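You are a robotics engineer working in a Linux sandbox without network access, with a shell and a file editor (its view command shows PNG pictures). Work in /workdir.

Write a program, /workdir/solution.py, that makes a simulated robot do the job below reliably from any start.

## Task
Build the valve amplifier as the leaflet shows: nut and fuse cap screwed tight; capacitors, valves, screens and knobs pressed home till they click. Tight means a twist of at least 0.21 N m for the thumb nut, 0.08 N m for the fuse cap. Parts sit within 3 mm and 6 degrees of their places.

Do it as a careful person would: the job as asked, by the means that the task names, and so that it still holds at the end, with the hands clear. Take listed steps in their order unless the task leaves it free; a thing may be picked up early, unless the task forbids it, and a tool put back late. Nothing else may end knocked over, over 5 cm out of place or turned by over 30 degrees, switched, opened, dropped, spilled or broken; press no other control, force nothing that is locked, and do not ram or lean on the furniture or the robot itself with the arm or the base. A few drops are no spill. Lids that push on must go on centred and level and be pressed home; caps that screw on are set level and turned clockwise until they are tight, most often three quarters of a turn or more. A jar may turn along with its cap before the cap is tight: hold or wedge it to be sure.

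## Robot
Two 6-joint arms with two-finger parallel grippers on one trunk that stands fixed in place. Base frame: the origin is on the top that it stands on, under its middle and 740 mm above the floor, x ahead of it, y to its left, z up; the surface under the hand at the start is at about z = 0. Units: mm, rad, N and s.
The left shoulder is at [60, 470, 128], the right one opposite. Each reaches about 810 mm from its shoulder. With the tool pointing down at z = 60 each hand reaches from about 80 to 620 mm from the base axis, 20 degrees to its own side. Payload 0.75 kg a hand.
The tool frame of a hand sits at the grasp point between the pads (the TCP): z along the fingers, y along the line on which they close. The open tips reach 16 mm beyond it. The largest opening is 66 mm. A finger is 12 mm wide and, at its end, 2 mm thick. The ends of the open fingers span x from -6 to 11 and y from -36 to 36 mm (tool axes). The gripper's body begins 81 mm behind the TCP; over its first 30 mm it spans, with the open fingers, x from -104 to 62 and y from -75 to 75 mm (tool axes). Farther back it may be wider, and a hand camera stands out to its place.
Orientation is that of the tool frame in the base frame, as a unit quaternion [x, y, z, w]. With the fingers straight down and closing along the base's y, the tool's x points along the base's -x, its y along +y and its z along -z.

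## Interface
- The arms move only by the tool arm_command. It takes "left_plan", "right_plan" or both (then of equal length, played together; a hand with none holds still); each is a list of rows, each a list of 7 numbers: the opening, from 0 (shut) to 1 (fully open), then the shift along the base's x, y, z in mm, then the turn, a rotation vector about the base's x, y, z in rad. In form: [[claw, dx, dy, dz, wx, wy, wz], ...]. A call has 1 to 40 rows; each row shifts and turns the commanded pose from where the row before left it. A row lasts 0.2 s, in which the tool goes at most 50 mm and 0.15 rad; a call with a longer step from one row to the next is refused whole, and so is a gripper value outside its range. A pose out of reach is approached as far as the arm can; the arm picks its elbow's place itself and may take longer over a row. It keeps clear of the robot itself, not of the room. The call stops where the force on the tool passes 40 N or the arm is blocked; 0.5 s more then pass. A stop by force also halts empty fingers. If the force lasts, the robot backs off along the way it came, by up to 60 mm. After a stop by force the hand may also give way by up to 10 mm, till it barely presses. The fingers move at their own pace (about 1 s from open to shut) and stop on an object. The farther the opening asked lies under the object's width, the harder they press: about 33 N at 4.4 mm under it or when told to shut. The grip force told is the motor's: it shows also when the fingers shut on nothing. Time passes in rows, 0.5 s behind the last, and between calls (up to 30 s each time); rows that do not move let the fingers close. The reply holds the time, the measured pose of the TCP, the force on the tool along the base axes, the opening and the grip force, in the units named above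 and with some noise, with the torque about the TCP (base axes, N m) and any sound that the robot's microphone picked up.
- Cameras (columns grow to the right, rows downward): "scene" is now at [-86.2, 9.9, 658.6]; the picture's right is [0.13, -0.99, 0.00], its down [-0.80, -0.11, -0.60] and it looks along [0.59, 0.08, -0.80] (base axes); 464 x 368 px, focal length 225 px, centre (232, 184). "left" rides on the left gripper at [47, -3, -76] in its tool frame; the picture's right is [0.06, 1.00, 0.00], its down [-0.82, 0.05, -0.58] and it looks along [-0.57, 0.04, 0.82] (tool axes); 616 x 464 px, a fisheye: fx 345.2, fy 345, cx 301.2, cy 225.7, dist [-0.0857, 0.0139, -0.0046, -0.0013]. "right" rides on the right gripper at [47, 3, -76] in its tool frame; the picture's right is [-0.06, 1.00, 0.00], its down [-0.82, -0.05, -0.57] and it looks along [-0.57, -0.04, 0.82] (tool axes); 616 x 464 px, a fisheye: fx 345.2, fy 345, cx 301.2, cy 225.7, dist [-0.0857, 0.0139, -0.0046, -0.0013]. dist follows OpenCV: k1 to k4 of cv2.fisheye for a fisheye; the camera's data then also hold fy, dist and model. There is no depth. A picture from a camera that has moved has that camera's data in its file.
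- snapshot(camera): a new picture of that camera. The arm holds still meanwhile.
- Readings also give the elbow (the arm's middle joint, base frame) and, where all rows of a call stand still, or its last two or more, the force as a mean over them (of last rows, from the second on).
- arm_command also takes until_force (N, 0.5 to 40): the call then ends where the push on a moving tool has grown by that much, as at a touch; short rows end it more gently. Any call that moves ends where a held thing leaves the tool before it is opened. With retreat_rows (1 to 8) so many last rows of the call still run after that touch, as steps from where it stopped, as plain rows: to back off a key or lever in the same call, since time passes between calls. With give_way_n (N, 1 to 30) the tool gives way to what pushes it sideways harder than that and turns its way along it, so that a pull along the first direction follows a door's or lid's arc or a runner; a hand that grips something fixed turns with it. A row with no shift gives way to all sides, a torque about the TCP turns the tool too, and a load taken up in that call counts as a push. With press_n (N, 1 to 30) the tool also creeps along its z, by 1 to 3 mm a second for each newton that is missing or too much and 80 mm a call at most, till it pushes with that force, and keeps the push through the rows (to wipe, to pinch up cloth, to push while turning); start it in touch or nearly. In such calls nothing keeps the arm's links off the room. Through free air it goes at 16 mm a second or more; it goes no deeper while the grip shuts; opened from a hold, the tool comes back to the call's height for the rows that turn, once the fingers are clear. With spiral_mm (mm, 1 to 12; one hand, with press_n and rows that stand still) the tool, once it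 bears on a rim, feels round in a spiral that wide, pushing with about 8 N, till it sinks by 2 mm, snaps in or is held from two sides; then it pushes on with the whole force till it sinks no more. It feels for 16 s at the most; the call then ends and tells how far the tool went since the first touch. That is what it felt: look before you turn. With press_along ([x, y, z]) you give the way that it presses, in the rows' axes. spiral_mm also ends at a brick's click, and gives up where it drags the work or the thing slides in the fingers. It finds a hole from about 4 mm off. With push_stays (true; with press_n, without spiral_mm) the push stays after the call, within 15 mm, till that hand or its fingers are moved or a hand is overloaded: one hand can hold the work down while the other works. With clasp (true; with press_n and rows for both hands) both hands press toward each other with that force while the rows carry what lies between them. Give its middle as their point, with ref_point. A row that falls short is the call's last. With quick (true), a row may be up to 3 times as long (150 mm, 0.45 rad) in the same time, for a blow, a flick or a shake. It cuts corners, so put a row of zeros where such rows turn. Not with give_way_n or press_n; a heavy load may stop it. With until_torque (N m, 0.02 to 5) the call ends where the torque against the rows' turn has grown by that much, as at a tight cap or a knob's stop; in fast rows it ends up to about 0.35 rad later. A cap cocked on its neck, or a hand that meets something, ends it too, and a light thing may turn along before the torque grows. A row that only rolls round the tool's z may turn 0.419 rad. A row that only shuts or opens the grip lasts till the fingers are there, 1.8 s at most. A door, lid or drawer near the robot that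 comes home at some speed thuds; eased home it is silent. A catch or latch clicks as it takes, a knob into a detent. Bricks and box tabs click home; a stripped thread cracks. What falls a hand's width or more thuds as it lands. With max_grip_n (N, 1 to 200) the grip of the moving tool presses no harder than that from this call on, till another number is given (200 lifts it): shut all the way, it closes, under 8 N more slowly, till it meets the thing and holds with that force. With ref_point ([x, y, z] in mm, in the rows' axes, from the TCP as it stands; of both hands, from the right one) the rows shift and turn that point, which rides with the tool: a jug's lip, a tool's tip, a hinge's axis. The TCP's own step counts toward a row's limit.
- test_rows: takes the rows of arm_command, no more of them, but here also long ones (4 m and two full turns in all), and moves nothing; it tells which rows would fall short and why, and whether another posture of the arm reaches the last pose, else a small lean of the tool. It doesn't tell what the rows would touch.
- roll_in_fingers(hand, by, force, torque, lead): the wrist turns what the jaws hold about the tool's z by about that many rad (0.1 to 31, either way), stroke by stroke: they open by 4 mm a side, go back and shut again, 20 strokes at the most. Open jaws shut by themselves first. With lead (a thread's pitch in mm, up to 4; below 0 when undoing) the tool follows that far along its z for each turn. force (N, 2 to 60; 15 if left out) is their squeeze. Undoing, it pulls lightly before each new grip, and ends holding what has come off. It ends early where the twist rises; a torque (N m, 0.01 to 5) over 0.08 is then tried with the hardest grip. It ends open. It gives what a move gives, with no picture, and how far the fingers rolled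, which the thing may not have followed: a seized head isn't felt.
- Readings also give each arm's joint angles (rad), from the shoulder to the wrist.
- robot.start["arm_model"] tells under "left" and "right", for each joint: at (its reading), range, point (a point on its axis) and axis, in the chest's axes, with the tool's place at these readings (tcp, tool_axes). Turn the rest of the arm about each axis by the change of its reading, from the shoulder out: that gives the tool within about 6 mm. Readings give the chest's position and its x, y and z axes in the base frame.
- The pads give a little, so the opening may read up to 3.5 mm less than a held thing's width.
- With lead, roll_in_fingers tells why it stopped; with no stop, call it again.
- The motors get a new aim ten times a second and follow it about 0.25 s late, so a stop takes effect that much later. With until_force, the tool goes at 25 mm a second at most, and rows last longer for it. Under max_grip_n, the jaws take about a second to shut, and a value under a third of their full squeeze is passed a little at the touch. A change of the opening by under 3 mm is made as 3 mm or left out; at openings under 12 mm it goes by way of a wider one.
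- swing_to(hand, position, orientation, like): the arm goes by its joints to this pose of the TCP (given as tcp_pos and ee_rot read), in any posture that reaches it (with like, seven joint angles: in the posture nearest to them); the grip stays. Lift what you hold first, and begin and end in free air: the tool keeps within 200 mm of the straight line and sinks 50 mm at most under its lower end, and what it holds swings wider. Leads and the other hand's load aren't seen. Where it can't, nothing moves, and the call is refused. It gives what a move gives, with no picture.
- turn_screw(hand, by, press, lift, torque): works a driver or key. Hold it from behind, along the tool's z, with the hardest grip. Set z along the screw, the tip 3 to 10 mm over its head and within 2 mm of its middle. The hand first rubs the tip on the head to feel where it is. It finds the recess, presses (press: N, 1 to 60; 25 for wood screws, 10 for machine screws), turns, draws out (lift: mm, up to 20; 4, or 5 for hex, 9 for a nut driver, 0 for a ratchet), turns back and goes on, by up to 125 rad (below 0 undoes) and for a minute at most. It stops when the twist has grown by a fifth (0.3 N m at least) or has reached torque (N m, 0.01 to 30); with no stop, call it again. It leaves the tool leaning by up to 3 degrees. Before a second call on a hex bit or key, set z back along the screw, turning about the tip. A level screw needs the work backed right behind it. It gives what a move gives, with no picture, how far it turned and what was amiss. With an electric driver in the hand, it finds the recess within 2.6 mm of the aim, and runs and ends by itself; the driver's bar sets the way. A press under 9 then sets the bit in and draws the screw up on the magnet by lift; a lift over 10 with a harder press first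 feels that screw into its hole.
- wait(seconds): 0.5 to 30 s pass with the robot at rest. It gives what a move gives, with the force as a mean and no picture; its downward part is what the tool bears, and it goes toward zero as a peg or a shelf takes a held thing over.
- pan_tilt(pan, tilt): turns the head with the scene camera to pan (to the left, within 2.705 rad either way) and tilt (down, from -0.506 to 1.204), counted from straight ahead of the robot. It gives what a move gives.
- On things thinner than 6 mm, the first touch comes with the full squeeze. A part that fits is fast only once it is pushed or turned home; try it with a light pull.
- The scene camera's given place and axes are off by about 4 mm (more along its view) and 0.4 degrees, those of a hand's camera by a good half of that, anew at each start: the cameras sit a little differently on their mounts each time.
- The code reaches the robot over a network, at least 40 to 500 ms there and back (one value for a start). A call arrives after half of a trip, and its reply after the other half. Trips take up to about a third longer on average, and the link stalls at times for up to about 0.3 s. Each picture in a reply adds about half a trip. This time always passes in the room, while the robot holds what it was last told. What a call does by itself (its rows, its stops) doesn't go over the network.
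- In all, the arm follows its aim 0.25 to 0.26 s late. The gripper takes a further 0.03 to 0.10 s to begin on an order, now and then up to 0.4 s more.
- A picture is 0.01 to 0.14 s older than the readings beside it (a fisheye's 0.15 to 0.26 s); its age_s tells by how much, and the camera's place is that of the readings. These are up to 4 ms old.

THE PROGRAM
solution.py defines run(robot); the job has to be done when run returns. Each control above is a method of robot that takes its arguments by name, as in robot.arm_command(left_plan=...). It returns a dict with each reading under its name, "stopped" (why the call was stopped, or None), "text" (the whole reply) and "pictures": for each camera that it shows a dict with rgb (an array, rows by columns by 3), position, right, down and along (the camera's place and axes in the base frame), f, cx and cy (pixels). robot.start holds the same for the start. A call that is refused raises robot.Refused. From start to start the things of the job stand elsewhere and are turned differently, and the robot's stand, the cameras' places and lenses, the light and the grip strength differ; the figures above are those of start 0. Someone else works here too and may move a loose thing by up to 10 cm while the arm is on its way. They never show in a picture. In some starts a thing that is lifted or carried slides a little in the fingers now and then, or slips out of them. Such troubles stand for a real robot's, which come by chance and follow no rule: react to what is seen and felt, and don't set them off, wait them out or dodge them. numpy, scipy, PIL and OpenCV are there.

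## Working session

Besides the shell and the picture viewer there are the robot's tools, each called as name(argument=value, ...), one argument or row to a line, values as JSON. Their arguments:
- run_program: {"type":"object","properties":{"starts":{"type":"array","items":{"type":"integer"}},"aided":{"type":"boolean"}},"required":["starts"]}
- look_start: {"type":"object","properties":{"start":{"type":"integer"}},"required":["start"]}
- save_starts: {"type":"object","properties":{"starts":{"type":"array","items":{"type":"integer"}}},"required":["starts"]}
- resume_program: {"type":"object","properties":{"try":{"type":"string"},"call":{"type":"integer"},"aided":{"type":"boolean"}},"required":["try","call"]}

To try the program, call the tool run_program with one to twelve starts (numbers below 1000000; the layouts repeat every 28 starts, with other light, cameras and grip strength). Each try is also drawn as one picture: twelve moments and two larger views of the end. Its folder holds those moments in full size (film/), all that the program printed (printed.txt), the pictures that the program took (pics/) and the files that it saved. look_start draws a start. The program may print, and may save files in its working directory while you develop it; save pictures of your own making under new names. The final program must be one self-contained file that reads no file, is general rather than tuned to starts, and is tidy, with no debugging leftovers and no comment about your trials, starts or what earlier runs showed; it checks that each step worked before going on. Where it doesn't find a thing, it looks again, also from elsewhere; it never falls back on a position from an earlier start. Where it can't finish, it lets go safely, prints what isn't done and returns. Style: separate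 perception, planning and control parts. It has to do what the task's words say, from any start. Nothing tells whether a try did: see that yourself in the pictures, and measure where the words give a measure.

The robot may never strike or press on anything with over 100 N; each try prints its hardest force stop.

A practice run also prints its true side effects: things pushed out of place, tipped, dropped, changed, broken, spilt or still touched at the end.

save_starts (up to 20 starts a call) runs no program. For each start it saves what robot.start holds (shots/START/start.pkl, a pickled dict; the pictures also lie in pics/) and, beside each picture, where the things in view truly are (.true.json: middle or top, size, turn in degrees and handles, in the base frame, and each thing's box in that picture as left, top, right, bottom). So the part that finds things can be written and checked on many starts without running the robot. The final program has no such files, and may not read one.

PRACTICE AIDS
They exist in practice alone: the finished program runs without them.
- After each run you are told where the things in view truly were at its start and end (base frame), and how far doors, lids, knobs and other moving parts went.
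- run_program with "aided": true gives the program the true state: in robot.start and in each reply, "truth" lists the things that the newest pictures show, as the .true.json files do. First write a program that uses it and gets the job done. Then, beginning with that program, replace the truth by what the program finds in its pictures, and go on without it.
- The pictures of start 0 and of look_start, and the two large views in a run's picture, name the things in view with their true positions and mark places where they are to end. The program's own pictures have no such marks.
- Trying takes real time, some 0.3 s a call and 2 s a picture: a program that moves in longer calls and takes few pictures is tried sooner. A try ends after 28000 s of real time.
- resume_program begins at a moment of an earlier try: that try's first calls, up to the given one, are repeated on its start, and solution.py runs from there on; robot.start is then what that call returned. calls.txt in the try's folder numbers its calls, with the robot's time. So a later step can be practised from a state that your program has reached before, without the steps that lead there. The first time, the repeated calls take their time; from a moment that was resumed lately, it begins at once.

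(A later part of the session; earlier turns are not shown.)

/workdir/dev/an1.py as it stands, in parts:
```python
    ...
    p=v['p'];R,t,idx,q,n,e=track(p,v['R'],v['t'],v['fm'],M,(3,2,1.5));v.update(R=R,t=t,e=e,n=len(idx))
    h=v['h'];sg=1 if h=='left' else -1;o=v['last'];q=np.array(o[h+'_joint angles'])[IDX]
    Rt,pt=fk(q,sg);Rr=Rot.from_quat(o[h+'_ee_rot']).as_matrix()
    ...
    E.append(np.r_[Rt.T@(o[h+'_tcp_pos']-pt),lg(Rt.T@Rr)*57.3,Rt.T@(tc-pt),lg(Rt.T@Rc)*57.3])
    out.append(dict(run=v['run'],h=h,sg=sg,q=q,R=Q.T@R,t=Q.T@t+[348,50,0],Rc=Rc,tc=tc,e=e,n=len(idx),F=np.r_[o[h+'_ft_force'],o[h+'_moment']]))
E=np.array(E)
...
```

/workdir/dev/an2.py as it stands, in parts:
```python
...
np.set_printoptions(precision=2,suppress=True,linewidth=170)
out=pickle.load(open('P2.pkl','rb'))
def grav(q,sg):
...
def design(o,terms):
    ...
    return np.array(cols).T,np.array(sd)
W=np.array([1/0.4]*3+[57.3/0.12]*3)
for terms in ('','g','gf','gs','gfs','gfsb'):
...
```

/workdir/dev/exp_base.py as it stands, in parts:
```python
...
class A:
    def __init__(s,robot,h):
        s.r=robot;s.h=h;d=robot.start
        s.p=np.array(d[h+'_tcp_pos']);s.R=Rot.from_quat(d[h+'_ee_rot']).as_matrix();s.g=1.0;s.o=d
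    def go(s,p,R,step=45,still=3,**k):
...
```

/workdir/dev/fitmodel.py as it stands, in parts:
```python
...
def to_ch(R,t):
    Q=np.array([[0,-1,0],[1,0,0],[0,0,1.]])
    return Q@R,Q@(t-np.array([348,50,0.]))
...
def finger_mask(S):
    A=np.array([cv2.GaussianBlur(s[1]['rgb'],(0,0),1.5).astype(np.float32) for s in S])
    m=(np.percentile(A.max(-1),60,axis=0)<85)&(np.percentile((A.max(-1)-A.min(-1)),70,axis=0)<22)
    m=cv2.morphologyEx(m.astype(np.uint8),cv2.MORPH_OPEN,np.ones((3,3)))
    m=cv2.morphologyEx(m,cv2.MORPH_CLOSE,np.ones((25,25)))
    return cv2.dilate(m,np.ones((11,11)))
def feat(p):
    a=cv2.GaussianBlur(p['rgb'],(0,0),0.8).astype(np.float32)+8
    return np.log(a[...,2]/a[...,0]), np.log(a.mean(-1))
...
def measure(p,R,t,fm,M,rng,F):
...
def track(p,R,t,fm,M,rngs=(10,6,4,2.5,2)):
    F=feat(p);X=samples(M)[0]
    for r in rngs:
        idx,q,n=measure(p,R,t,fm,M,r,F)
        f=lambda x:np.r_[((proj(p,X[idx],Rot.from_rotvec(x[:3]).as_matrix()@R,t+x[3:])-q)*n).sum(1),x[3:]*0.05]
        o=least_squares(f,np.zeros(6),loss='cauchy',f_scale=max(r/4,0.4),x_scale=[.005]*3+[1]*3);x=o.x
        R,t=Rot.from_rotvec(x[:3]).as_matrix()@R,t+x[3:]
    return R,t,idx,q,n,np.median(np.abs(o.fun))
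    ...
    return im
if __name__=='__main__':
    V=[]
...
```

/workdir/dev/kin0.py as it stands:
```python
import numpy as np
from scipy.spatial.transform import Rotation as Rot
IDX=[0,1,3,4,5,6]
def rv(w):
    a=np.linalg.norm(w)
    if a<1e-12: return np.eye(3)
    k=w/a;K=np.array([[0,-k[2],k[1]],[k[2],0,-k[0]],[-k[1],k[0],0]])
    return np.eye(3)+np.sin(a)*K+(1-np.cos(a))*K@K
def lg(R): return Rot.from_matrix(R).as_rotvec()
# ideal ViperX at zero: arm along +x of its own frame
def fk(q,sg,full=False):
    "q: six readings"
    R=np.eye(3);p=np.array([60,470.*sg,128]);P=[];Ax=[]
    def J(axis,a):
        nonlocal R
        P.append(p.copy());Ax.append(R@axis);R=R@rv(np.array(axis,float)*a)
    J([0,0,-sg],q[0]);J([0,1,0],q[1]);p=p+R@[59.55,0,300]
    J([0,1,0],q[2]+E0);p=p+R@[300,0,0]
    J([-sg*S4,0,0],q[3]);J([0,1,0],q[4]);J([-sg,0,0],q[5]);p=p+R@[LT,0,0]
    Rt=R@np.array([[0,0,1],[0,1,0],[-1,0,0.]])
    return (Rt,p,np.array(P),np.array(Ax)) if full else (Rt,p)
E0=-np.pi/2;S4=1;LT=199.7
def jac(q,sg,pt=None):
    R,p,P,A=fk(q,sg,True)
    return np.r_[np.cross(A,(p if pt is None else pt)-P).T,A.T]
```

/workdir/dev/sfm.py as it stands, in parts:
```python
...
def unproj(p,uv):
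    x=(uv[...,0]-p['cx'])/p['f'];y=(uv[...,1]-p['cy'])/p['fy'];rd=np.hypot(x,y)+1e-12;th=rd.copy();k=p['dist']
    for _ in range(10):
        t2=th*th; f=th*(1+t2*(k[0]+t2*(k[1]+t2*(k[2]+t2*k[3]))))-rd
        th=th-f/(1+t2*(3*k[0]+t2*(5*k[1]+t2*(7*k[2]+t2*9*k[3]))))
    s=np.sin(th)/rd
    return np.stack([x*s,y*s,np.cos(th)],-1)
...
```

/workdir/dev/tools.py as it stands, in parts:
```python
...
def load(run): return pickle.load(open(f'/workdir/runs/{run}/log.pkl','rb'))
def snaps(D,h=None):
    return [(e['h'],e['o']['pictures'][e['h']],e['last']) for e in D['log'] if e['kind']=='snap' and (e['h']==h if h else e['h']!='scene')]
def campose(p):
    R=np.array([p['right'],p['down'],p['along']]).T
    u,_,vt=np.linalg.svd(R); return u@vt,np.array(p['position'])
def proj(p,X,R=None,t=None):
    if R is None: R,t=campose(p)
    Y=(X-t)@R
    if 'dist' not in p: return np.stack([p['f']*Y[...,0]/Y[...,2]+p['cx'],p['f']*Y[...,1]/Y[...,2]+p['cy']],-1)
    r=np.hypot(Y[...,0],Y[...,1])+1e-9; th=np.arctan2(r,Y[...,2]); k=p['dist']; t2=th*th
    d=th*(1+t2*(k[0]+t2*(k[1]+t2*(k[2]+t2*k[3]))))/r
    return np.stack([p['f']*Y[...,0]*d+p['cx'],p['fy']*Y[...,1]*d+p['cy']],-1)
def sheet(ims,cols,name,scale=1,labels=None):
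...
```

```bash
cd /workdir/dev; cat > an3.py <<'EOF'
from fitmodel import *
from kin0 import *
import fitmodel,sys
M,_=pickle.load(open('V2.pkl','rb'))
s0=fitmodel.samples;_S=s0(M);o=(_S[2]==0)&((abs(_S[0][:,0])==160)|(abs(_S[0][:,1])==100));_S[0][o]-=_S[1][o]*0.65
fitmodel.samples=lambda M:_S
Q=np.array([[0,-1,0],[1,0,0],[0,0,1.]])
def coarse2(p,R,t,fm):
    b,g=feat(p);B=cv2.GaussianBlur(np.clip(b*5,-1,1)*(1-fm),(0,0),3).astype(np.float32)
    G=np.clip(g-cv2.medianBlur(np.clip(g*40,0,255).astype(np.uint8),31)/40,0,0.6)*(1-fm)*(cv2.blur(B,(31,31))>0.2)
    G=G.astype(np.float32);G=cv2.GaussianBlur(G,(0,0),3)-cv2.GaussianBlur(G,(0,0),12)
    X,N,K=_S;o=np.where((K==0))[0][:172:3];r=np.where((K==2)|(K==1))[0][::5]
    P=np.r_[X[o]-5*N[o],X[o]+5*N[o],X[r]];n=len(o)
    def score(W):
        Rs=Rot.from_rotvec(W[:,:3]).as_matrix()@R
        Y=np.einsum('hnk,hkj->hnj',P[None]-(t+W[:,3:4]*R[:,2])[:,None],Rs)
        uv=proj(p,Y,np.eye(3),np.zeros(3)).astype(np.float32)
        s=cv2.remap(B,uv[:,:2*n,0],uv[:,:2*n,1],cv2.INTER_LINEAR)
        return s[:,:n].sum(1)-s[:,n:].sum(1)+10*cv2.remap(G,uv[:,2*n:,0],uv[:,2*n:,1],cv2.INTER_LINEAR).sum(1)
    rng=np.random.default_rng(0);sd=np.array([.07,.07,.07,6]);W=rng.normal(size=(1500,4))*sd
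    for k in range(4):
        W=W[np.argsort(-score(W))[:12]];sd=sd*0.4;W=np.r_[W,np.repeat(W,40,0)+rng.normal(size=(480,4))*sd]
    w=W[score(W).argmax()]
    return Rot.from_rotvec(w[:3]).as_matrix()@R,t+w[3]*R[:,2]
out=[];V=[]
for run in sys.argv[2:]:
    D=load(run)
    for h,sg in (('left',1),('right',-1)):
        S=snaps(D,h);fm=finger_mask(S[:33]).astype(np.float32)
        for _,p,o in S[:33]:
            R,t=coarse2(p,*to_ch(*campose(p)),fm)
            R,t,idx,q,n,e=track(p,R,t,fm,M,(8,5,3,2,1.5))
            q=np.array(o[h+'_joint angles'])[IDX];Rc,tc=campose(p)
            out.append(dict(run=run,h=h,sg=sg,q=q,R=Q.T@R,t=Q.T@t+[348,50,0],Rc=Rc,tc=tc,e=e,n=len(idx),F=np.r_[o[h+'_ft_force'],o[h+'_moment']],tcp=np.array(o[h+'_tcp_pos']),Rt=Rot.from_quat(o[h+'_ee_rot']).as_matrix(),age=p['age_s']))
            V.append(dict(p=p,R=R,t=t,h=h,run=run,fm=fm.astype(np.uint8),e=e))
pickle.dump((out,V),open(sys.argv[1],'wb'))
print(np.percentile([v['e'] for v in out],[50,80,90,100]))
EOF
export OMP_NUM_THREADS=1; time (python3 an3.py P3a.pkl 006_start0 006_start4 & python3 an3.py P3b.pkl 006_start8 006_start11; wait)
cat > an4.py <<'EOF'
src=open('an2.py').read().split('W=np.array')[0].replace("out=pickle.load(open('P2.pkl','rb'))","out=pickle.load(open('P3a.pkl','rb'))[0]+pickle.load(open('P3b.pkl','rb'))[0]")
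exec(src)
W=np.array([1/0.3]*3+[57.3/0.1]*3)
if __name__=='__main__':
 for k in range(8):
    E=np.array([o['Rt'].T@(o['tc']-o['tcp']) for o in out[k*33:k*33+33]]);print(E.mean(0),E.std(0))
 for terms in ('','g','gf','gs'):
  print('==',terms)
  for k in range(8):
    O=[o for o in out[k*33:k*33+33] if o['e']<0.29]
    A=[];b=[]
    for o in O:
        D,sd=design(o,terms);A.append(D*W[:,None]);b.append(np.r_[o['t']-o['tc'],lg(o['R']@o['Rc'].T)]*W)
    A=np.vstack(A);b=np.concatenate(b);w=np.ones(len(b))
    for _ in range(6):
        x=np.linalg.solve((A.T*w)@A+np.diag(1/sd**2),(A.T*w)@b);r=b-A@x;w=1/(1+(r/3)**2)
    r=(r.reshape(-1,6)/W)*np.array([1]*3+[57.3]*3)
    print(len(O),np.median(abs(r),0)*1.48, x if terms in('g',) else '')
EOF
python3 an4.py
```

```text
[0.23595126 0.24425458 0.24830708 0.29013972]
[0.23539337 0.24564268 0.24910006 0.33350809]
[ 46.98  -2.21 -75.03] [0.71 0.9  0.38]
[ 46.71   2.58 -76.28] [0.45 0.38 0.2 ]
[ 46.21  -2.93 -74.69] [1.24 1.02 0.22]
[ 47.47   2.63 -76.69] [0.41 0.52 0.23]
[ 47.75  -2.91 -74.6 ] [1.17 1.04 0.33]
[ 46.62   3.16 -76.39] [0.57 0.71 0.31]
[ 46.24  -2.99 -74.76] [1.14 1.04 0.26]
[ 47.52   2.58 -76.68] [0.35 0.5  0.15]
== 
33 [0.71 0.48 0.76 0.2  0.3  0.07] 
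32 [0.62 0.27 0.57 0.11 0.15 0.07] 
33 [1.48 1.07 1.65 0.12 0.13 0.07] 
33 [0.68 0.47 0.48 0.1  0.13 0.07] 
33 [1.09 0.6  0.84 0.12 0.18 0.09] 
32 [0.83 0.56 0.66 0.1  0.16 0.06] 
33 [0.73 0.83 0.55 0.11 0.11 0.05] 
32 [0.73 0.63 0.82 0.09 0.2  0.08] 
== g
33 [0.58 0.5  0.49 0.21 0.22 0.07] [-1.3   0.51 -0.86  2.74  1.45 -2.94 -1.17  1.74 -4.22 -0.02 -0.07 -0.02 -0.89 -0.09  0.07 -0.2  -0.31]
32 [0.63 0.29 0.5  0.08 0.15 0.07] [ 1.1   0.22 -0.75 -2.24 -0.4   0.67 -0.09 -0.68 -3.13 -0.12 -0.12 -0.07  0.61 -0.02  0.24 -0.09  0.04]
33 [1.54 0.89 0.82 0.19 0.11 0.08] [ -2.61  -2.71   2.42   7.85  -0.78   1.24  -0.47   2.66  -6.62  -0.38  -0.05   0.03 -11.54   0.09  -0.41  -0.56  -0.85]
33 [0.69 0.47 0.33 0.11 0.15 0.07] [ 0.62  0.22 -1.04 -0.99 -0.86  3.05  1.99 -1.6  -4.97 -0.18  0.25  0.16  0.01 -0.03  0.32 -0.27 -0.4 ]
33 [1.21 0.68 0.41 0.14 0.14 0.09] [-1.29 -1.39  1.41  3.78 -0.49 -0.98  2.39  4.49 -4.99 -0.36  0.02 -0.17 -7.1   0.04 -0.32 -0.41 -0.38]
32 [0.86 0.48 0.67 0.1  0.11 0.06] [-1.94 -0.61  0.18  4.44  0.78 -2.48  0.92 -0.68 -3.4  -0.18  0.03 -0.04 -5.08 -0.03  0.19 -0.54 -0.71]
33 [0.77 0.93 0.42 0.13 0.12 0.07] [-0.67 -1.25  0.47  2.66 -0.09  0.17  1.42  3.36 -3.08 -0.41 -0.11 -0.11 -6.55  0.04 -0.02 -0.23 -1.03]
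32 [0.69 0.49 0.58 0.1  0.17 0.07] [-0.79  0.23 -2.31  1.64  1.29 -3.04 -1.34 -2.41  0.13 -0.35  0.13  0.08 -1.38  0.01  0.61 -0.63 -0.29]
== gf
33 [0.59 0.5  0.49 0.19 0.19 0.06] 
32 [0.59 0.27 0.48 0.07 0.15 0.07] 
33 [1.45 1.04 0.73 0.14 0.1  0.07] 
33 [0.63 0.42 0.4  0.1  0.14 0.08] 
33 [1.09 0.52 0.35 0.11 0.15 0.08] 
32 [0.75 0.46 0.74 0.09 0.09 0.06] 
33 [0.47 0.75 0.35 0.14 0.1  0.06] 
32 [0.63 0.4  0.56 0.1  0.18 0.08] 
== gs
33 [0.56 0.57 0.48 0.18 0.22 0.05] 
32 [0.59 0.33 0.51 0.09 0.13 0.05] 
33 [0.79 0.79 0.53 0.2  0.1  0.1 ] 
33 [0.66 0.42 0.37 0.1  0.15 0.06] 
33 [0.68 0.53 0.32 0.14 0.14 0.07] 
32 [0.66 0.51 0.54 0.08 0.1  0.04] 
33 [0.5  0.56 0.32 0.16 0.13 0.06] 
32 [0.71 0.51 0.56 0.1  0.16 0.08] 
real	1m18.416s
user	1m56.304s
sys	0m36.104s
```

```bash
cd /workdir/dev; cat > an5.py <<'EOF'
from an4 import *
import json
MM={}
for k in range(8):
    O=out[k*33:k*33+33]
    A=np.vstack([np.c_[o['Rt'],np.eye(3)] for o in O]);b=np.concatenate([o['tc']-o['tcp'] for o in O])
    x=np.linalg.lstsq(A,b,rcond=None)[0];
    Rm=Rot.from_matrix([o['Rt'].T@o['Rc'] for o in O]);m=Rm.mean()
    print(x,(A@x-b).std(),np.degrees(m.as_rotvec()),np.degrees((Rm*m.inv()).as_rotvec().std(0)))
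    for o in O: o['tc']=o['tc']-x[3:]
for terms in ('','g','gf','gs','gfsb'):
  print('==',terms)
  for k in range(8):
    O=[o for o in out[k*33:k*33+33] if o['e']<0.29]
    A=[];b=[]
    for o in O:
        D,sd=design(o,terms);A.append(D*W[:,None]);b.append(np.r_[o['t']-o['tc'],lg(o['R']@o['Rc'].T)]*W)
    A=np.vstack(A);b=np.concatenate(b);w=np.ones(len(b))
    for _ in range(6):
        x=np.linalg.solve((A.T*w)@A+np.diag(1/sd**2),(A.T*w)@b);r=b-A@x;w=1/(1+(r/3)**2)
    r=(r.reshape(-1,6)/W)*np.array([1]*3+[57.3]*3)
    print(len(O),np.median(abs(r),0)*1.48, x if terms in('g','') else '')
EOF
python3 an5.py
python3 - <<'EOF'
from tools import *
ims=[]
for h in ('left','right'):
  for s in range(8):
    d=pickle.load(open(f'../shots/{s}/start.pkl','rb'));p=d['pictures'][h]
    if s<4: print(h,p['f'],p['fy'],p['cx'],p['cy'],p['dist'])
    ims.append(np.hstack([p['rgb'][120:210,160:215],p['rgb'][120:210,385:440]]))
sheet(ims,8,'a',2)
EOF
```

```text
[ 47.01  -2.79 -75.79   0.13   1.19  -0.92] 0.16861524795652905 [-28.15 -26.43  83.55] [0.07 0.09 0.05]
[ 46.94   2.81 -75.67   0.54  -0.26   0.66] 0.15183671724932804 [-26.93 -28.52  90.11] [0.07 0.06 0.05]
[ 47.02  -2.8  -75.83   1.67  -0.51  -1.22] 0.14758929537098628 [-28.05 -26.47  83.65] [0.08 0.05 0.04]
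[ 47.03   2.81 -75.73  -0.56  -0.67   0.87] 0.18604767466308986 [-26.83 -28.55  90.22] [0.06 0.07 0.05]
[ 46.97  -2.85 -75.65  -1.78  -0.14  -1.  ] 0.18047391950488084 [-28.12 -26.45  83.56] [0.07 0.07 0.05]
[ 46.98   2.76 -75.5    0.26   0.83   1.1 ] 0.13978159129214543 [-26.89 -28.54  90.12] [0.05 0.05 0.05]
[ 47.02  -2.81 -75.59   1.61  -0.58  -0.89] 0.16596426373298614 [-28.06 -26.44  83.63] [0.05 0.05 0.05]
[ 47.1    2.75 -75.92  -0.55  -0.61   0.67] 0.13758826873676788 [-26.84 -28.51  90.22] [0.06 0.05 0.05]
== 
33 [1.02 0.53 0.51 0.23 0.33 0.07] [-1.36 -0.28 -0.56  2.7   1.58 -2.94 -1.03  2.07 -4.33  0.02 -0.09  0.01 -3.62]
32 [0.61 0.31 0.56 0.1  0.15 0.07] [ 1.04  0.07  0.03 -2.24 -0.42  0.61 -0.08 -0.6  -3.2  -0.13 -0.11 -0.08  1.3 ]
33 [1.45 0.99 1.47 0.11 0.15 0.06] [ -2.75  -1.81   0.84   7.87  -0.76   1.08  -0.63   2.18  -6.56  -0.36  -0.06  -0.01 -11.79]
33 [0.68 0.52 0.37 0.1  0.13 0.07] [ 0.64 -0.14  0.13 -0.99 -0.87  3.05  2.01 -1.63 -5.12 -0.19  0.25  0.17  0.22]
33 [1.01 0.63 1.07 0.09 0.15 0.08] [-1.13 -1.29  0.64  3.83 -0.53 -0.72  2.29  4.36 -5.26 -0.38 -0.05 -0.1  -8.32]
32 [0.8  0.48 0.76 0.1  0.17 0.06] [-1.93 -0.62  0.65  4.43  0.72 -2.48  1.03 -1.08 -2.76 -0.18  0.04 -0.02 -2.29]
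33 [0.62 0.82 0.42 0.09 0.1  0.06] [-0.79 -0.69  0.12  2.66 -0.09  0.04  1.46  2.82 -2.25 -0.4  -0.13 -0.14 -5.54]
32 [0.72 0.52 0.83 0.1  0.2  0.07] [-0.78  0.09 -0.24  1.64  1.32 -3.06 -1.25 -2.32 -0.03 -0.38  0.14  0.11 -1.55]
== g
33 [0.85 0.69 0.5  0.23 0.28 0.07] [-1.39  0.25 -0.65  2.75  1.56 -2.98 -1.06  2.03 -4.69 -0.04 -0.09  0.01 -3.35 -0.07  0.03 -0.16 -0.46]
32 [0.65 0.32 0.5  0.08 0.14 0.07] [ 1.04  0.19 -0.8  -2.24 -0.41  0.62 -0.12 -0.66 -3.13 -0.12 -0.11 -0.08  1.3  -0.02  0.26 -0.06  0.02]
33 [1.51 0.87 0.74 0.17 0.12 0.08] [ -2.73  -2.28   1.98   7.85  -0.75   1.08  -0.42   2.38  -6.08  -0.38  -0.02  -0.01 -11.59   0.07  -0.36  -0.61  -0.9 ]
33 [0.73 0.54 0.36 0.1  0.15 0.07] [ 0.64 -0.11 -0.66 -0.99 -0.85  3.06  1.98 -1.58 -5.19 -0.19  0.25  0.17  0.08 -0.    0.25 -0.24 -0.34]
33 [1.15 0.59 0.36 0.15 0.15 0.1 ] [-1.1  -1.7   1.65  3.78 -0.53 -0.69  2.36  4.63 -5.3  -0.36 -0.04 -0.09 -8.77  0.06 -0.32 -0.37 -0.4 ]
32 [0.7  0.45 0.66 0.1  0.12 0.05] [-1.93 -0.41 -0.3   4.44  0.77 -2.49  1.   -0.79 -3.22 -0.17  0.02 -0.03 -3.05 -0.03  0.29 -0.58 -0.69]
33 [0.68 0.75 0.38 0.13 0.12 0.06] [-0.78 -0.79  0.07  2.65 -0.1   0.05  1.49  3.04 -2.41 -0.41 -0.11 -0.12 -5.9   0.01  0.02 -0.29 -0.93]
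32 [0.65 0.48 0.58 0.09 0.17 0.08] [-0.77  0.11 -1.86  1.64  1.33 -3.05 -1.39 -2.23 -0.21 -0.35  0.12  0.1  -1.75  0.    0.51 -0.61 -0.35]
== gf
33 [0.89 0.66 0.55 0.21 0.25 0.07] 
32 [0.61 0.29 0.48 0.06 0.14 0.07] 
33 [1.37 0.84 0.76 0.16 0.14 0.07] 
33 [0.72 0.5  0.36 0.12 0.14 0.07] 
33 [1.07 0.56 0.36 0.1  0.15 0.07] 
32 [0.7  0.44 0.69 0.08 0.1  0.05] 
33 [0.62 0.65 0.33 0.14 0.11 0.06] 
32 [0.72 0.5  0.56 0.1  0.19 0.08] 
== gs
33 [0.61 0.7  0.45 0.22 0.25 0.06] 
32 [0.58 0.33 0.53 0.08 0.14 0.05] 
33 [0.87 0.67 0.49 0.24 0.11 0.1 ] 
33 [0.62 0.56 0.35 0.11 0.15 0.07] 
33 [0.52 0.42 0.34 0.14 0.15 0.08] 
32 [0.7  0.51 0.51 0.08 0.1  0.04] 
33 [0.46 0.38 0.33 0.15 0.12 0.06] 
32 [0.69 0.49 0.61 0.11 0.16 0.08] 
== gfsb
33 [0.6  0.45 0.39 0.11 0.12 0.03] 
32 [0.5  0.35 0.48 0.06 0.12 0.03] 
33 [0.75 0.44 0.45 0.13 0.1  0.05] 
33 [0.6  0.25 0.35 0.1  0.12 0.06] 
33 [0.56 0.44 0.28 0.1  0.13 0.06] 
32 [0.63 0.45 0.7  0.08 0.11 0.04] 
33 [0.5  0.44 0.25 0.12 0.13 0.07] 
32 [0.68 0.5  0.59 0.08 0.15 0.04] 
left 345.2 345.0 301.2 225.7 [-0.0857  0.0139 -0.0046 -0.0013]
left 345.2 345.0 301.2 225.7 [-0.0857  0.0139 -0.0046 -0.0013]
left 345.2 345.0 301.2 225.7 [-0.0857  0.0139 -0.0046 -0.0013]
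left 345.2 345.0 301.2 225.7 [-0.0857  0.0139 -0.0046 -0.0013]
right 345.2 345.0 301.2 225.7 [-0.0857  0.0139 -0.0046 -0.0013]
right 345.2 345.0 301.2 225.7 [-0.0857  0.0139 -0.0046 -0.0013]
right 345.2 345.0 301.2 225.7 [-0.0857  0.0139 -0.0046 -0.0013]
right 345.2 345.0 301.2 225.7 [-0.0857  0.0139 -0.0046 -0.0013]
```

View /workdir/v/a.png

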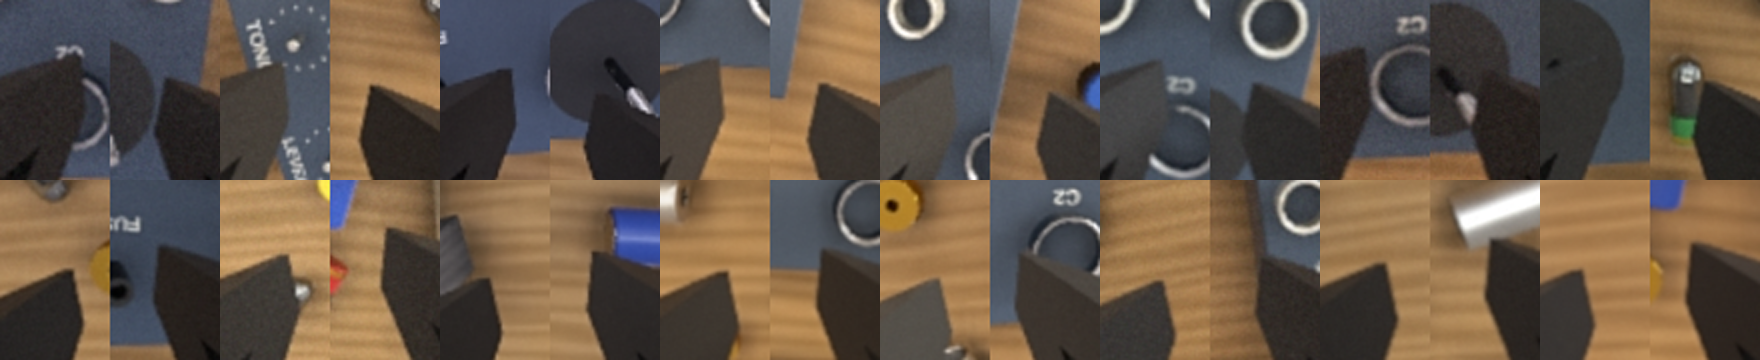

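```bash
cd /workdir
cd dev; python3 - <<'EOF'
from tools import *
D=load('006_start8');S=snaps(D,'left')
A=np.array([s[1]['rgb'] for s in S[:33]]).astype(np.float32)
m=np.clip(255*(A.mean(0)/160)**0.7,0,255).astype(np.uint8)
g=lambda a:np.clip(255*(a/255.)**0.6,0,255).astype(np.uint8)
print([s[2]['left_finger_gap'] for s in S[33:]])
sheet([m,g(S[34][1]['rgb']),g(S[36][1]['rgb'])],3,'a')
EOF
```

```text
[49.9, 33.0, 16.9, 0.0, 66.0]
```

View /workdir/v/a.png

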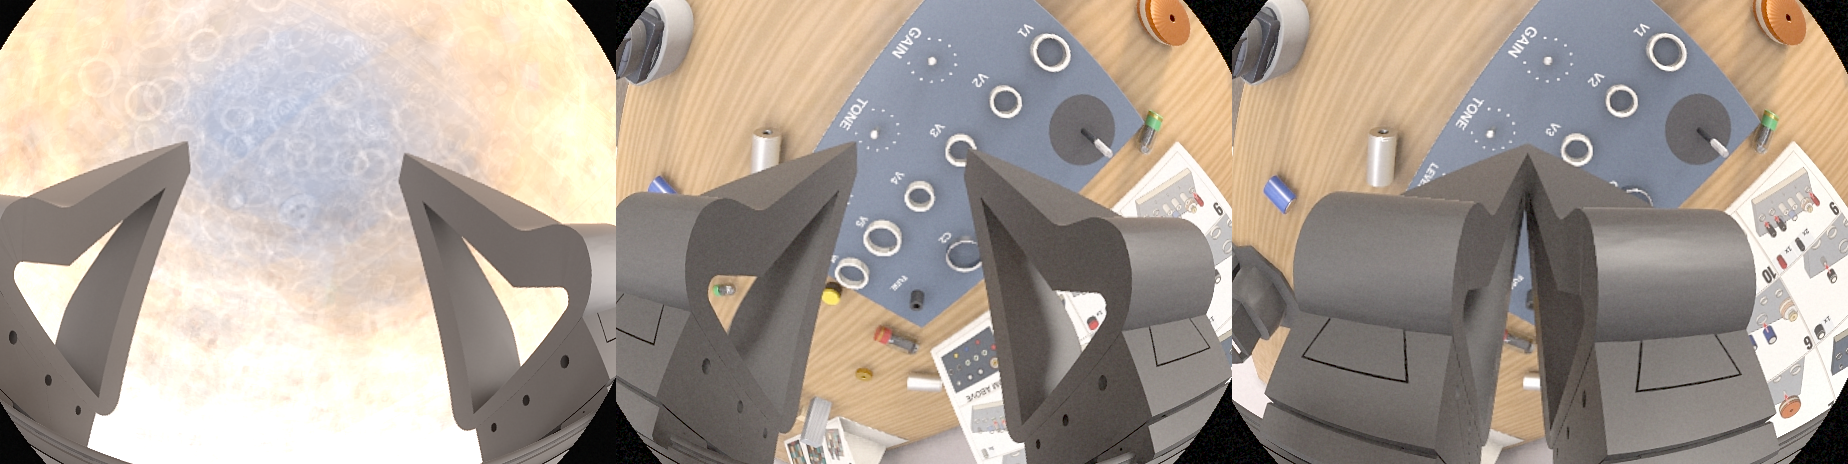

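```bash
cd /workdir/dev; cat > an6.py <<'EOF'
import sys
sys.argv=['x','/dev/null']
exec(open('an3.py').read().split('out=[];V=[]')[0])
np.set_printoptions(precision=3,suppress=True,linewidth=170)
V=pickle.load(open('P3a.pkl','rb'))[1]+pickle.load(open('P3b.pkl','rb'))[1]
for k in range(8):
    Hh=np.zeros((5,5));g=np.zeros(5)
    for v in V[k*33:k*33+33]:
        if v['e']>0.28: continue
        p=v['p'];R,t=v['R'],v['t'];idx,q,n=measure(p,R,t,v['fm'].astype(np.float32),M,2,feat(p));X=_S[0][idx]
        def f(x):
            p2=dict(p);p2['f']=p['f']+x[6];p2['fy']=p['fy']+x[6]+x[10];p2['cx']=p['cx']+x[7];p2['cy']=p['cy']+x[8];p2['dist']=p['dist']+np.array([x[9]*0.01,0,0,0])
            return ((proj(p2,X,Rot.from_rotvec(x[:3]).as_matrix()@R,t+x[3:6])-q)*n).sum(1)
        r=f(np.zeros(11));J=np.array([(f(d*1e-4)-r)/1e-4 for d in np.eye(11)]).T
        w=1/np.sqrt(1+(r/0.5)**2);J*=w[:,None];r*=w
        Jm=J[:,6:]-J[:,:6]@np.linalg.lstsq(J[:,:6],J[:,6:],rcond=None)[0];Hh+=Jm.T@Jm;g+=Jm.T@r
    print(-np.linalg.solve(Hh,g),0.35*np.sqrt(np.diag(np.linalg.inv(Hh))))
D=load('006_start8');S=snaps(D,'left')
g=lambda a:np.clip(255*(a/255.)**0.55,0,255).astype(np.uint8)
sheet([g(S[i][1]['rgb'][130:250,150:450]) for i in (37,34,35,36)],2,'a',3)
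EOF
python3 an6.py
```

```text
[-1.103  0.581 -0.568  0.043 -0.351] [0.199 0.139 0.174 0.035 0.063]
[-1.308  0.407 -0.503  0.13  -0.171] [0.185 0.153 0.175 0.034 0.074]
[-0.257  0.229  0.49   0.087 -0.272] [0.185 0.144 0.17  0.032 0.06 ]
[ 0.144 -0.166  0.72   0.117  0.032] [0.174 0.155 0.182 0.032 0.072]
[-0.541  0.251  0.391  0.095 -0.271] [0.185 0.139 0.171 0.033 0.063]
[-0.675  0.174  0.189  0.17  -0.208] [0.176 0.152 0.171 0.032 0.066]
[-1.408  0.371 -0.808  0.049 -0.344] [0.193 0.138 0.172 0.034 0.064]
[-1.556  0.303 -0.351  0.173 -0.302] [0.18  0.152 0.169 0.033 0.07 ]
```

View /workdir/v/a.png

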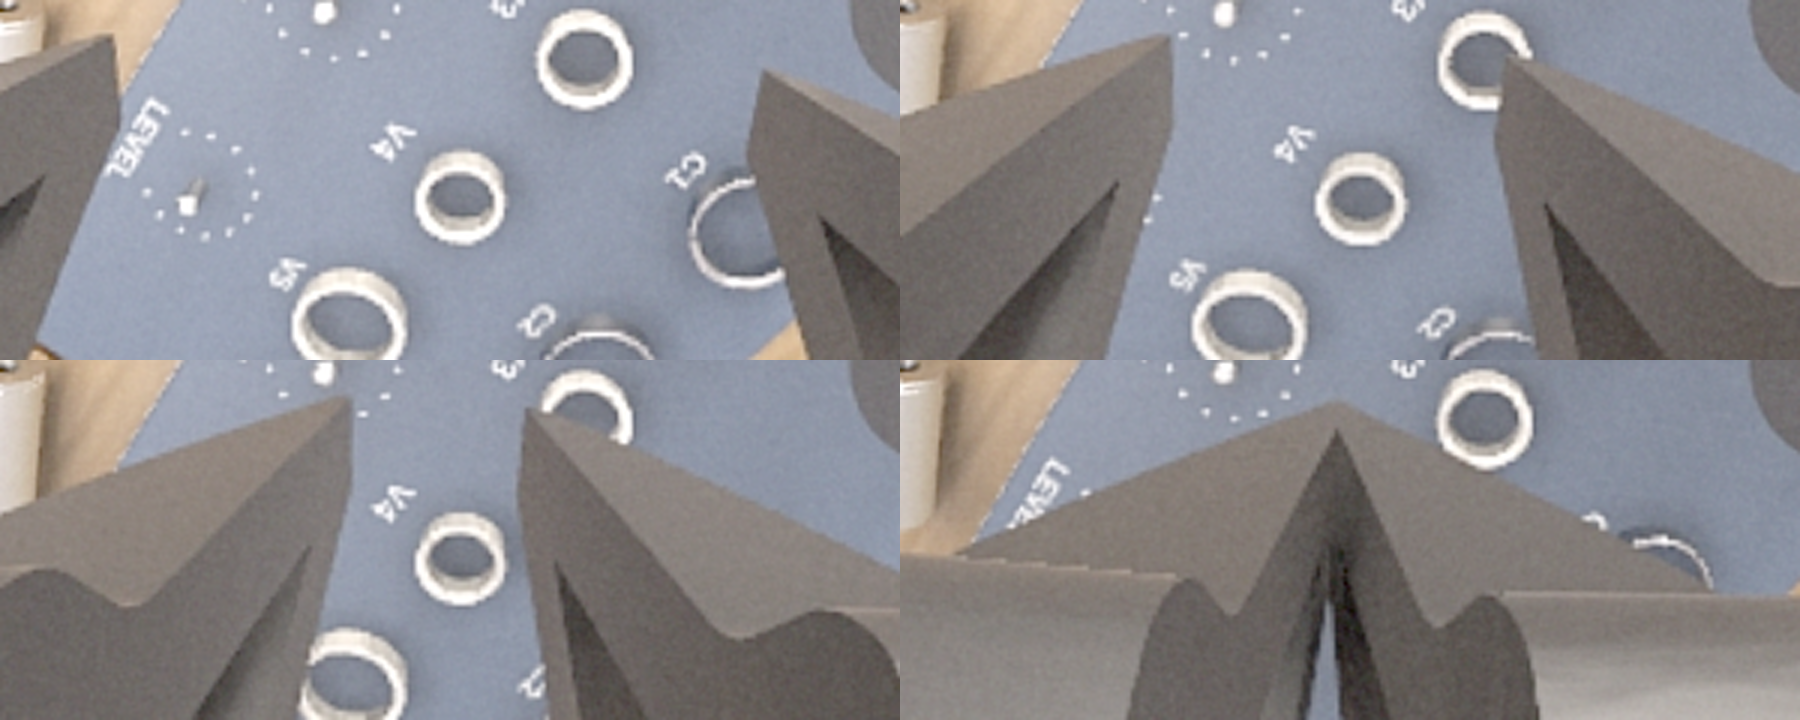

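```bash
cd /workdir/dev; cat > fing.py <<'EOF'
from sfm import *
np.set_printoptions(precision=2,suppress=True,linewidth=170)
MR={'left':Rot.from_rotvec(np.radians([-28.1,-26.45,83.6])).as_matrix(),'right':Rot.from_rotvec(np.radians([-26.88,-28.53,90.17])).as_matrix()}
MT={'left':np.array([47,-2.8,-75.75]),'right':np.array([47,2.8,-75.75])}
G={}
for s in range(28):
    d=pickle.load(open(f'../shots/{s}/start.pkl','rb'))
    for h in MR: G[s,h]=[(d['pictures'][h],66.)]
for s in (0,4,8,11):
    D=load(f'006_start{s}')
    for h in MR:
        S=snaps(D,h);G[s,h]+=[(p,o[h+'_finger_gap']) for _,p,o in S[33:36]+S[37:]+S[:4]]
p=G[8,'left'][0][0]
def hit(uv,y):
    d=MR['left']@unproj(p,np.array(uv,float));return MT['left']+d*(y-MT['left'][1])/d[1]
for a,b in (((187,142),(405,154)),((190,170),(399,182)),((118,402),(455,415))): print(hit(a,-33),hit(b,33))
# control points: x, y beyond the half gap, z
P=np.array([[10.5,1.5,16],[18,12,-20],[10.5,0,16],[1.5,0,16],[-22,2,-40.]])
SEG=[(0,1,0.08,0.9),(2,3,0.2,0.8),(3,4,0.06,0.9)]
def pts(P,gap):
    X=[];T=[];S=[]
    for sg in (-1,1):
        for j,(a,b,u0,u1) in enumerate(SEG):
            for u in np.linspace(u0,u1,8 if j==1 else 14):
                x=(P[a]+(P[b]-P[a])*u+[0,gap/2,0])*[1,sg,1];X.append(x);T.append((P[b]-P[a])*[1,sg,1]);S.append(sg*(1 if j==0 else -1))
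    return np.array(X),np.array(T),np.array(S)
off={k:np.zeros(6) for k in G}
def pr(k,p,X,x): return proj(p,X,Rot.from_rotvec(x[3:]/57.3).as_matrix()@MR[k[1]],MT[k[1]]+x[:3])
def meas(k,p,gap,rng):
    X,T,S=pts(P,gap);uv=pr(k,p,X,off[k]);tv=pr(k,p,X+T*0.01,off[k])-uv
    n=np.stack([tv[:,1],-tv[:,0]],1)*S[:,None];n/=np.linalg.norm(n,axis=1,keepdims=True)
    s=np.arange(-rng-2,rng+2.01,0.25);Q=(uv[:,None]+s[None,:,None]*n[:,None]).astype(np.float32)
    im=cv2.GaussianBlur(p['rgb'].astype(np.float32).max(-1),(0,0),0.7)
    l=cv2.remap(im,Q[...,0],Q[...,1],cv2.INTER_LINEAR)
    e=l[:,10:-6]-l[:,6:-10];i=e.argmax(1);ok=(i>0)&(i<e.shape[1]-1)&(e.max(1)>8)
    return ok,uv+s[8:-8][i][:,None]*n,n
for it,rng in enumerate((16,14,10,6,4,3,2,2,2)):
    Hh=np.eye(15)*0.02;g=np.zeros(15);E=[]
    for k in G:
        Ms=[(p,gap,*meas(k,p,gap,rng)) for p,gap in G[k]]
        def f(x,PP): return np.concatenate([((pr(k,p,pts(PP,gap)[0],x)-q)*n).sum(1)[ok]/np.sqrt(len(Ms)) for p,gap,ok,q,n in Ms])
        pri=np.array([1/1.3]*3+[1/0.15]*3)*max(1,rng/2)
        for _ in range(3):
            r=f(off[k],P);Jx=np.array([(f(off[k]+d*1e-3,P)-r)/1e-3 for d in np.eye(6)]).T
            w=1/np.sqrt(1+(r*np.sqrt(len(Ms))/max(0.5,rng/4))**2)
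            A=np.r_[Jx*w[:,None],np.diag(pri)];b=np.r_[r*w,pri*off[k]]
            off[k]=off[k]-np.linalg.lstsq(A,b,rcond=None)[0]
        r=f(off[k],P);b=np.r_[r*w,pri*off[k]];E.append(np.median(abs(r))*np.sqrt(len(Ms)))
        Jp=np.array([(f(off[k],P+d.reshape(5,3)*1e-3)-r)/1e-3 for d in np.eye(15)]).T
        Jp=np.r_[Jp*w[:,None],np.zeros((6,15))];Jp-=A@np.linalg.lstsq(A,Jp,rcond=None)[0];Hh+=Jp.T@Jp;g+=Jp.T@b
    P=P-np.linalg.solve(Hh+np.eye(15)*0.3,g).reshape(5,3);print(rng,np.percentile(E,[50,90,100]))
print(P)
for h in MR:
    O=np.array([off[k] for k in G if k[1]==h]);print(h,O.mean(0),O.std(0))
for s in (0,4,8,11):
    for h in MR: print(s,h,off[s,h], MR[h].T@off[s,h][:3])
pickle.dump((P,off),open('fing.pkl','wb'))
ims=[]
for k,i in (((8,'left'),2),((4,'right'),4)):
    p,gap=G[k][i];im=cv2.resize(p['rgb'],None,fx=2,fy=2,interpolation=cv2.INTER_CUBIC)
    for u in pr(k,p,pts(P,gap)[0],off[k]): cv2.circle(im,tuple(np.round((u*2+0.5)*4).astype(int)),5,(255,0,0),-1,shift=2)
    ims.append(im[250:800,200:1000])
sheet(ims,2,'a')
EOF
time python3 fing.py
```

```text
[ 12.44 -33.    11.8 ] [ 7.76 33.   23.11]
[  3.23 -33.    12.36] [-2.71 33.   23.31]
[ -8.71 -33.   -55.34] [-15.21  33.   -52.86]
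16 [2.2  4.41 6.99]
14 [1.23 1.81 2.58]
10 [0.7  1.33 1.98]
6 [0.4  0.83 1.39]
4 [0.26 0.46 0.89]
3 [0.23 0.37 0.58]
2 [0.2  0.29 0.34]
2 [0.21 0.27 0.39]
2 [0.22 0.27 0.31]
[[ 15.46  16.55 -18.52]
 [ 22.44  30.77 -53.17]
 [ 17.27  -0.08  15.61]
 [ -1.29  -0.1   15.81]
 [-24.28   5.95 -51.68]]
left [-0.24  0.02 -0.27 -0.05 -0.    0.06] [1.95 1.47 2.04 0.07 0.03 0.08]
right [ 0.25  0.11  0.26 -0.03  0.    0.03] [1.65 1.   1.28 0.07 0.03 0.07]
0 left [ 0.51 -1.57 -3.38 -0.09 -0.    0.18] [-1.54  1.45 -3.12]
0 right [ 2.16 -0.39 -2.37  0.02  0.01  0.01] [-0.52 -0.39 -3.16]
4 left [ 1.25 -1.    0.04  0.03  0.01 -0.01] [-0.93 -1.1  -0.72]
4 right [ 2.73  0.98  0.16  0.03  0.01 -0.09] [ 0.82 -2.37 -1.47]
8 left [-1.28  1.96 -2.59 -0.06 -0.04 -0.01] [ 1.88  2.63 -1.31]
8 right [ 2.26  1.33  0.23 -0.06  0.04  0.02] [ 1.19 -2.04 -1.15]
11 left [-1.73  1.07 -0.76 -0.01 -0.04 -0.02] [0.96 1.9  0.4 ]
11 right [ 1.68 -1.1   2.06 -0.08  0.02  0.1 ] [-1.2  -2.5   0.76]
real	1m21.346s
user	1m21.099s
sys	0m1.783s
```

View /workdir/v/a.png

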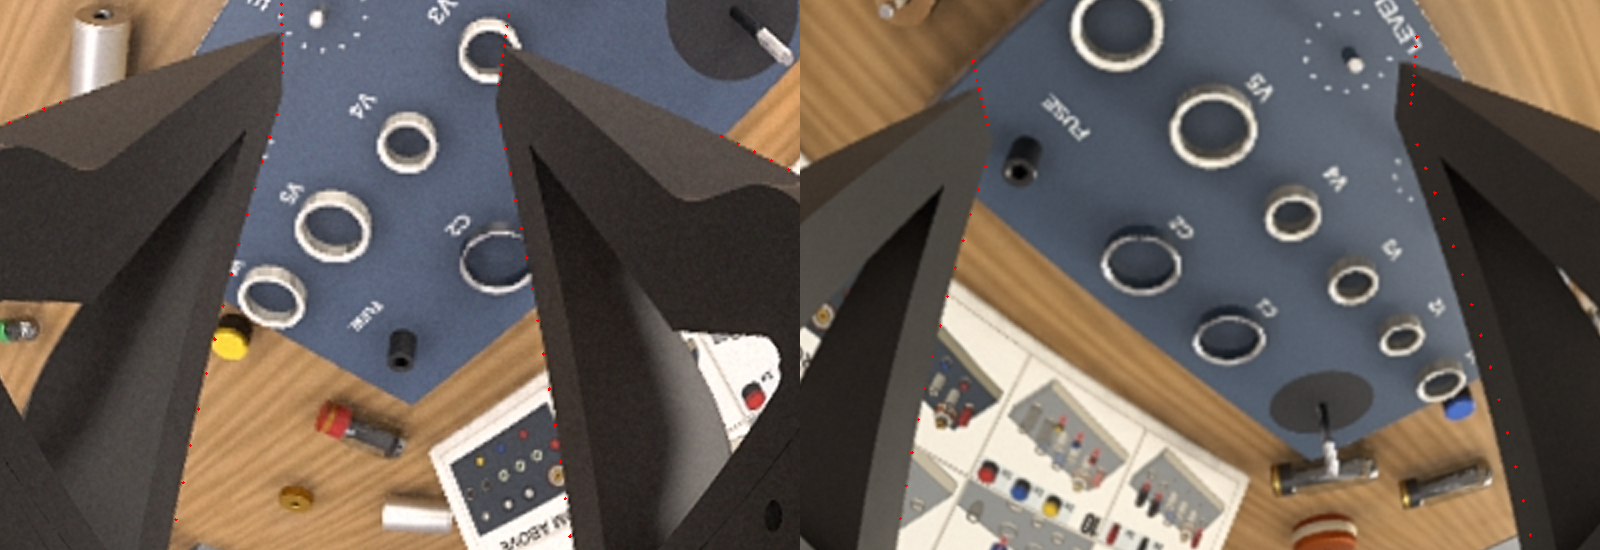

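```bash
cd /workdir
cd dev; cat > an7.py <<'EOF'
from tools import *
from kin0 import *
np.set_printoptions(precision=2,suppress=True,linewidth=170)
for run in ('006_start8','006_start11'):
  D=load(run)
  for h,sg in (('left',1),('right',-1)):
    Z=[];prev=None
    for e in D['log']:
        if e['kind']!='move' or e['h']!=h: continue
        o=e['o'];q=np.array(o[h+'_joint angles'])[IDX];J=jac(q,sg)
        if 'out of reach' in o['text']: break
        d=np.r_[e['p']-o[h+'_tcp_pos'],lg(e['R']@fk(q,sg)[0].T)];dq=np.linalg.solve(J,d)*57.3
        tau=J.T@np.r_[o[h+'_ft_force'],np.array(o[h+'_moment'])*1000]/1000
        if prev is not None: Z.append(np.r_[dq,tau,q-prev,d[:3]])
        prev=q
    Z=np.array(Z);print(run,h,len(Z))
    if run=='006_start8' and h=='right': print(Z[:14])
    for j in range(6):
        k=np.polyfit(Z[:,6+j],Z[:,j],1);print(j,'dq rms',Z[:,j].std().round(2),'max',abs(Z[:,j]).max().round(2),'tau rms',Z[:,6+j].std().round(2),'fit',k,'res',(Z[:,j]-np.polyval(k,Z[:,6+j])).std().round(3))
EOF
python3 an7.py
```

```text
006_start8 left 7
0 dq rms 0.27 max 0.71 tau rms 0.56 fit [-0.01  0.15] res 0.272
1 dq rms 0.71 max 1.13 tau rms 0.49 fit [ 0.82 -1.01] res 0.587
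2 dq rms 0.92 max 1.75 tau rms 2.16 fit [-0.24  0.38] res 0.762
3 dq rms 0.63 max 1.36 tau rms 0.24 fit [ 0.38 -0.18] res 0.627
4 dq rms 1.0 max 2.58 tau rms 1.67 fit [-0.05 -0.45] res 0.998
5 dq rms 0.66 max 1.56 tau rms 0.02 fit [-13.3  -0.3] res 0.623
006_start8 right 40
[[ 0.32 -1.03  2.33  0.74 -1.67  0.61  0.34  1.61  3.62  0.2   2.78 -0.03  0.51  0.97 -1.1   0.01  0.15  0.69 -5.34  1.09 -2.85]
 [ 0.32 -1.53  1.35 -1.94 -2.41  1.72  0.36  0.16 -2.88 -0.09 -1.8  -0.02  0.02 -0.34  0.74 -0.19 -1.1  -3.01  0.02 -0.11 10.78]
 [-0.31 -0.52  0.37  0.55  0.05 -0.06 -0.15 -1.14 -2.27 -0.15 -1.37 -0.03 -0.18  0.14 -0.3   0.22  0.76  2.62 -0.48 -1.99  2.34]
 [-0.63  0.05 -0.33  0.76 -0.51 -0.11 -0.29  0.99  3.13  0.15  2.26  0.01  0.25  0.1  -0.03 -0.17 -0.18  0.49  3.96  1.51  1.5 ]
 [ 0.34 -0.73  0.2  -0.98 -0.87  0.47  0.44  0.96  2.07  0.26  1.12  0.04 -0.26 -0.04 -0.03  0.14  0.3  -1.98  1.46  1.16  4.85]
 [ 0.23  0.49 -0.77 -1.38 -0.11  1.16 -1.43  0.53  2.76  0.38  2.42 -0.01  0.36  0.15 -0.04 -0.65 -0.11  0.15  2.59  3.57  2.45]
 [-0.02 -1.22  0.05 -0.27  0.28  0.18 -0.39 -0.38 -3.13 -0.12 -2.68  0.02 -0.45 -0.14  0.01  0.73  0.14  0.32 -0.51 -2.39  9.78]
 [-0.45 -0.61  1.04 -0.45 -0.47  0.51 -0.67  1.48  3.32  0.43  2.43 -0.    0.48  0.03 -0.22 -0.5   0.04  0.41  4.86 -3.58  0.48]
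 [ 0.21  0.28 -1.2  -0.61  0.29 -0.07 -0.26  1.68  3.64 -0.16  2.86  0.01 -0.28  0.26 -0.11  0.39 -0.15 -0.66  1.35  2.53  3.9 ]
 [ 0.1  -1.45  0.75 -0.46 -0.54  0.16 -0.22 -0.66 -3.62  0.03 -2.96  0.03 -0.09 -0.24  0.2   0.1   0.18  0.27 -0.49 -2.1   8.33]
 [ 0.11 -1.29  0.51 -0.46 -0.34  0.17 -0.37 -0.58 -3.45 -0.06 -2.87  0.01  0.    0.    0.    0.   -0.    0.   -0.39 -1.9   8.23]
 [-0.23 -1.01  0.74  0.71 -0.79  0.02 -0.15  0.2  -0.76 -0.02 -0.61  0.02 -0.01 -0.06  0.17 -0.13 -0.22  1.72 -0.73 -0.34  4.87]
 [ 0.09 -0.25 -0.09 -0.22  0.39 -0.3  -0.99  0.62 -1.73  0.2  -1.73 -0.   -0.61 -0.55  0.75  0.82 -0.11 -1.77 -1.69 -0.46  1.45]
 [ 0.43 -1.09  1.63 -1.02 -1.44  0.14 -0.05  1.32  3.27 -0.01  2.41  0.01  0.52  0.61 -1.06 -0.75  0.43 -0.73 -0.67 -0.46  0.84]]
0 dq rms 0.38 max 1.01 tau rms 0.45 fit [ 0.07 -0.13] res 0.376
1 dq rms 0.7 max 2.15 tau rms 0.8 fit [ 0.27 -0.61] res 0.668
2 dq rms 0.81 max 2.33 tau rms 2.68 fit [-0.05  0.14] res 0.795
3 dq rms 0.99 max 3.49 tau rms 0.17 fit [0.55 0.01] res 0.984
4 dq rms 0.82 max 2.41 tau rms 2.04 fit [-0.05 -0.25] res 0.814
5 dq rms 0.78 max 3.27 tau rms 0.02 fit [ 8.95 -0.29] res 0.749
006_start11 left 7
0 dq rms 0.2 max 0.45 tau rms 0.48 fit [0.23 0.15] res 0.172
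1 dq rms 0.49 max 0.82 tau rms 0.58 fit [ 0.25 -0.49] res 0.465
2 dq rms 0.65 max 1.11 tau rms 2.2 fit [-0.13  0.07] res 0.586
3 dq rms 0.49 max 0.96 tau rms 0.25 fit [-0.09 -0.21] res 0.491
4 dq rms 0.9 max 2.25 tau rms 1.74 fit [-0.07 -0.44] res 0.889
5 dq rms 0.47 max 0.95 tau rms 0.02 fit [17.39  0.1 ] res 0.313
006_start11 right 40
0 dq rms 0.32 max 0.72 tau rms 0.43 fit [ 0.01 -0.14] res 0.325
1 dq rms 0.74 max 1.92 tau rms 0.87 fit [ 0.39 -0.53] res 0.653
2 dq rms 0.85 max 2.07 tau rms 2.68 fit [-0.18 -0.14] res 0.697
3 dq rms 1.17 max 4.79 tau rms 0.15 fit [-0.88 -0.09] res 1.158
4 dq rms 0.87 max 2.96 tau rms 2.04 fit [ 0.05 -0.02] res 0.861
5 dq rms 0.91 max 4.62 tau rms 0.03 fit [ 3.6  -0.28] res 0.905
```

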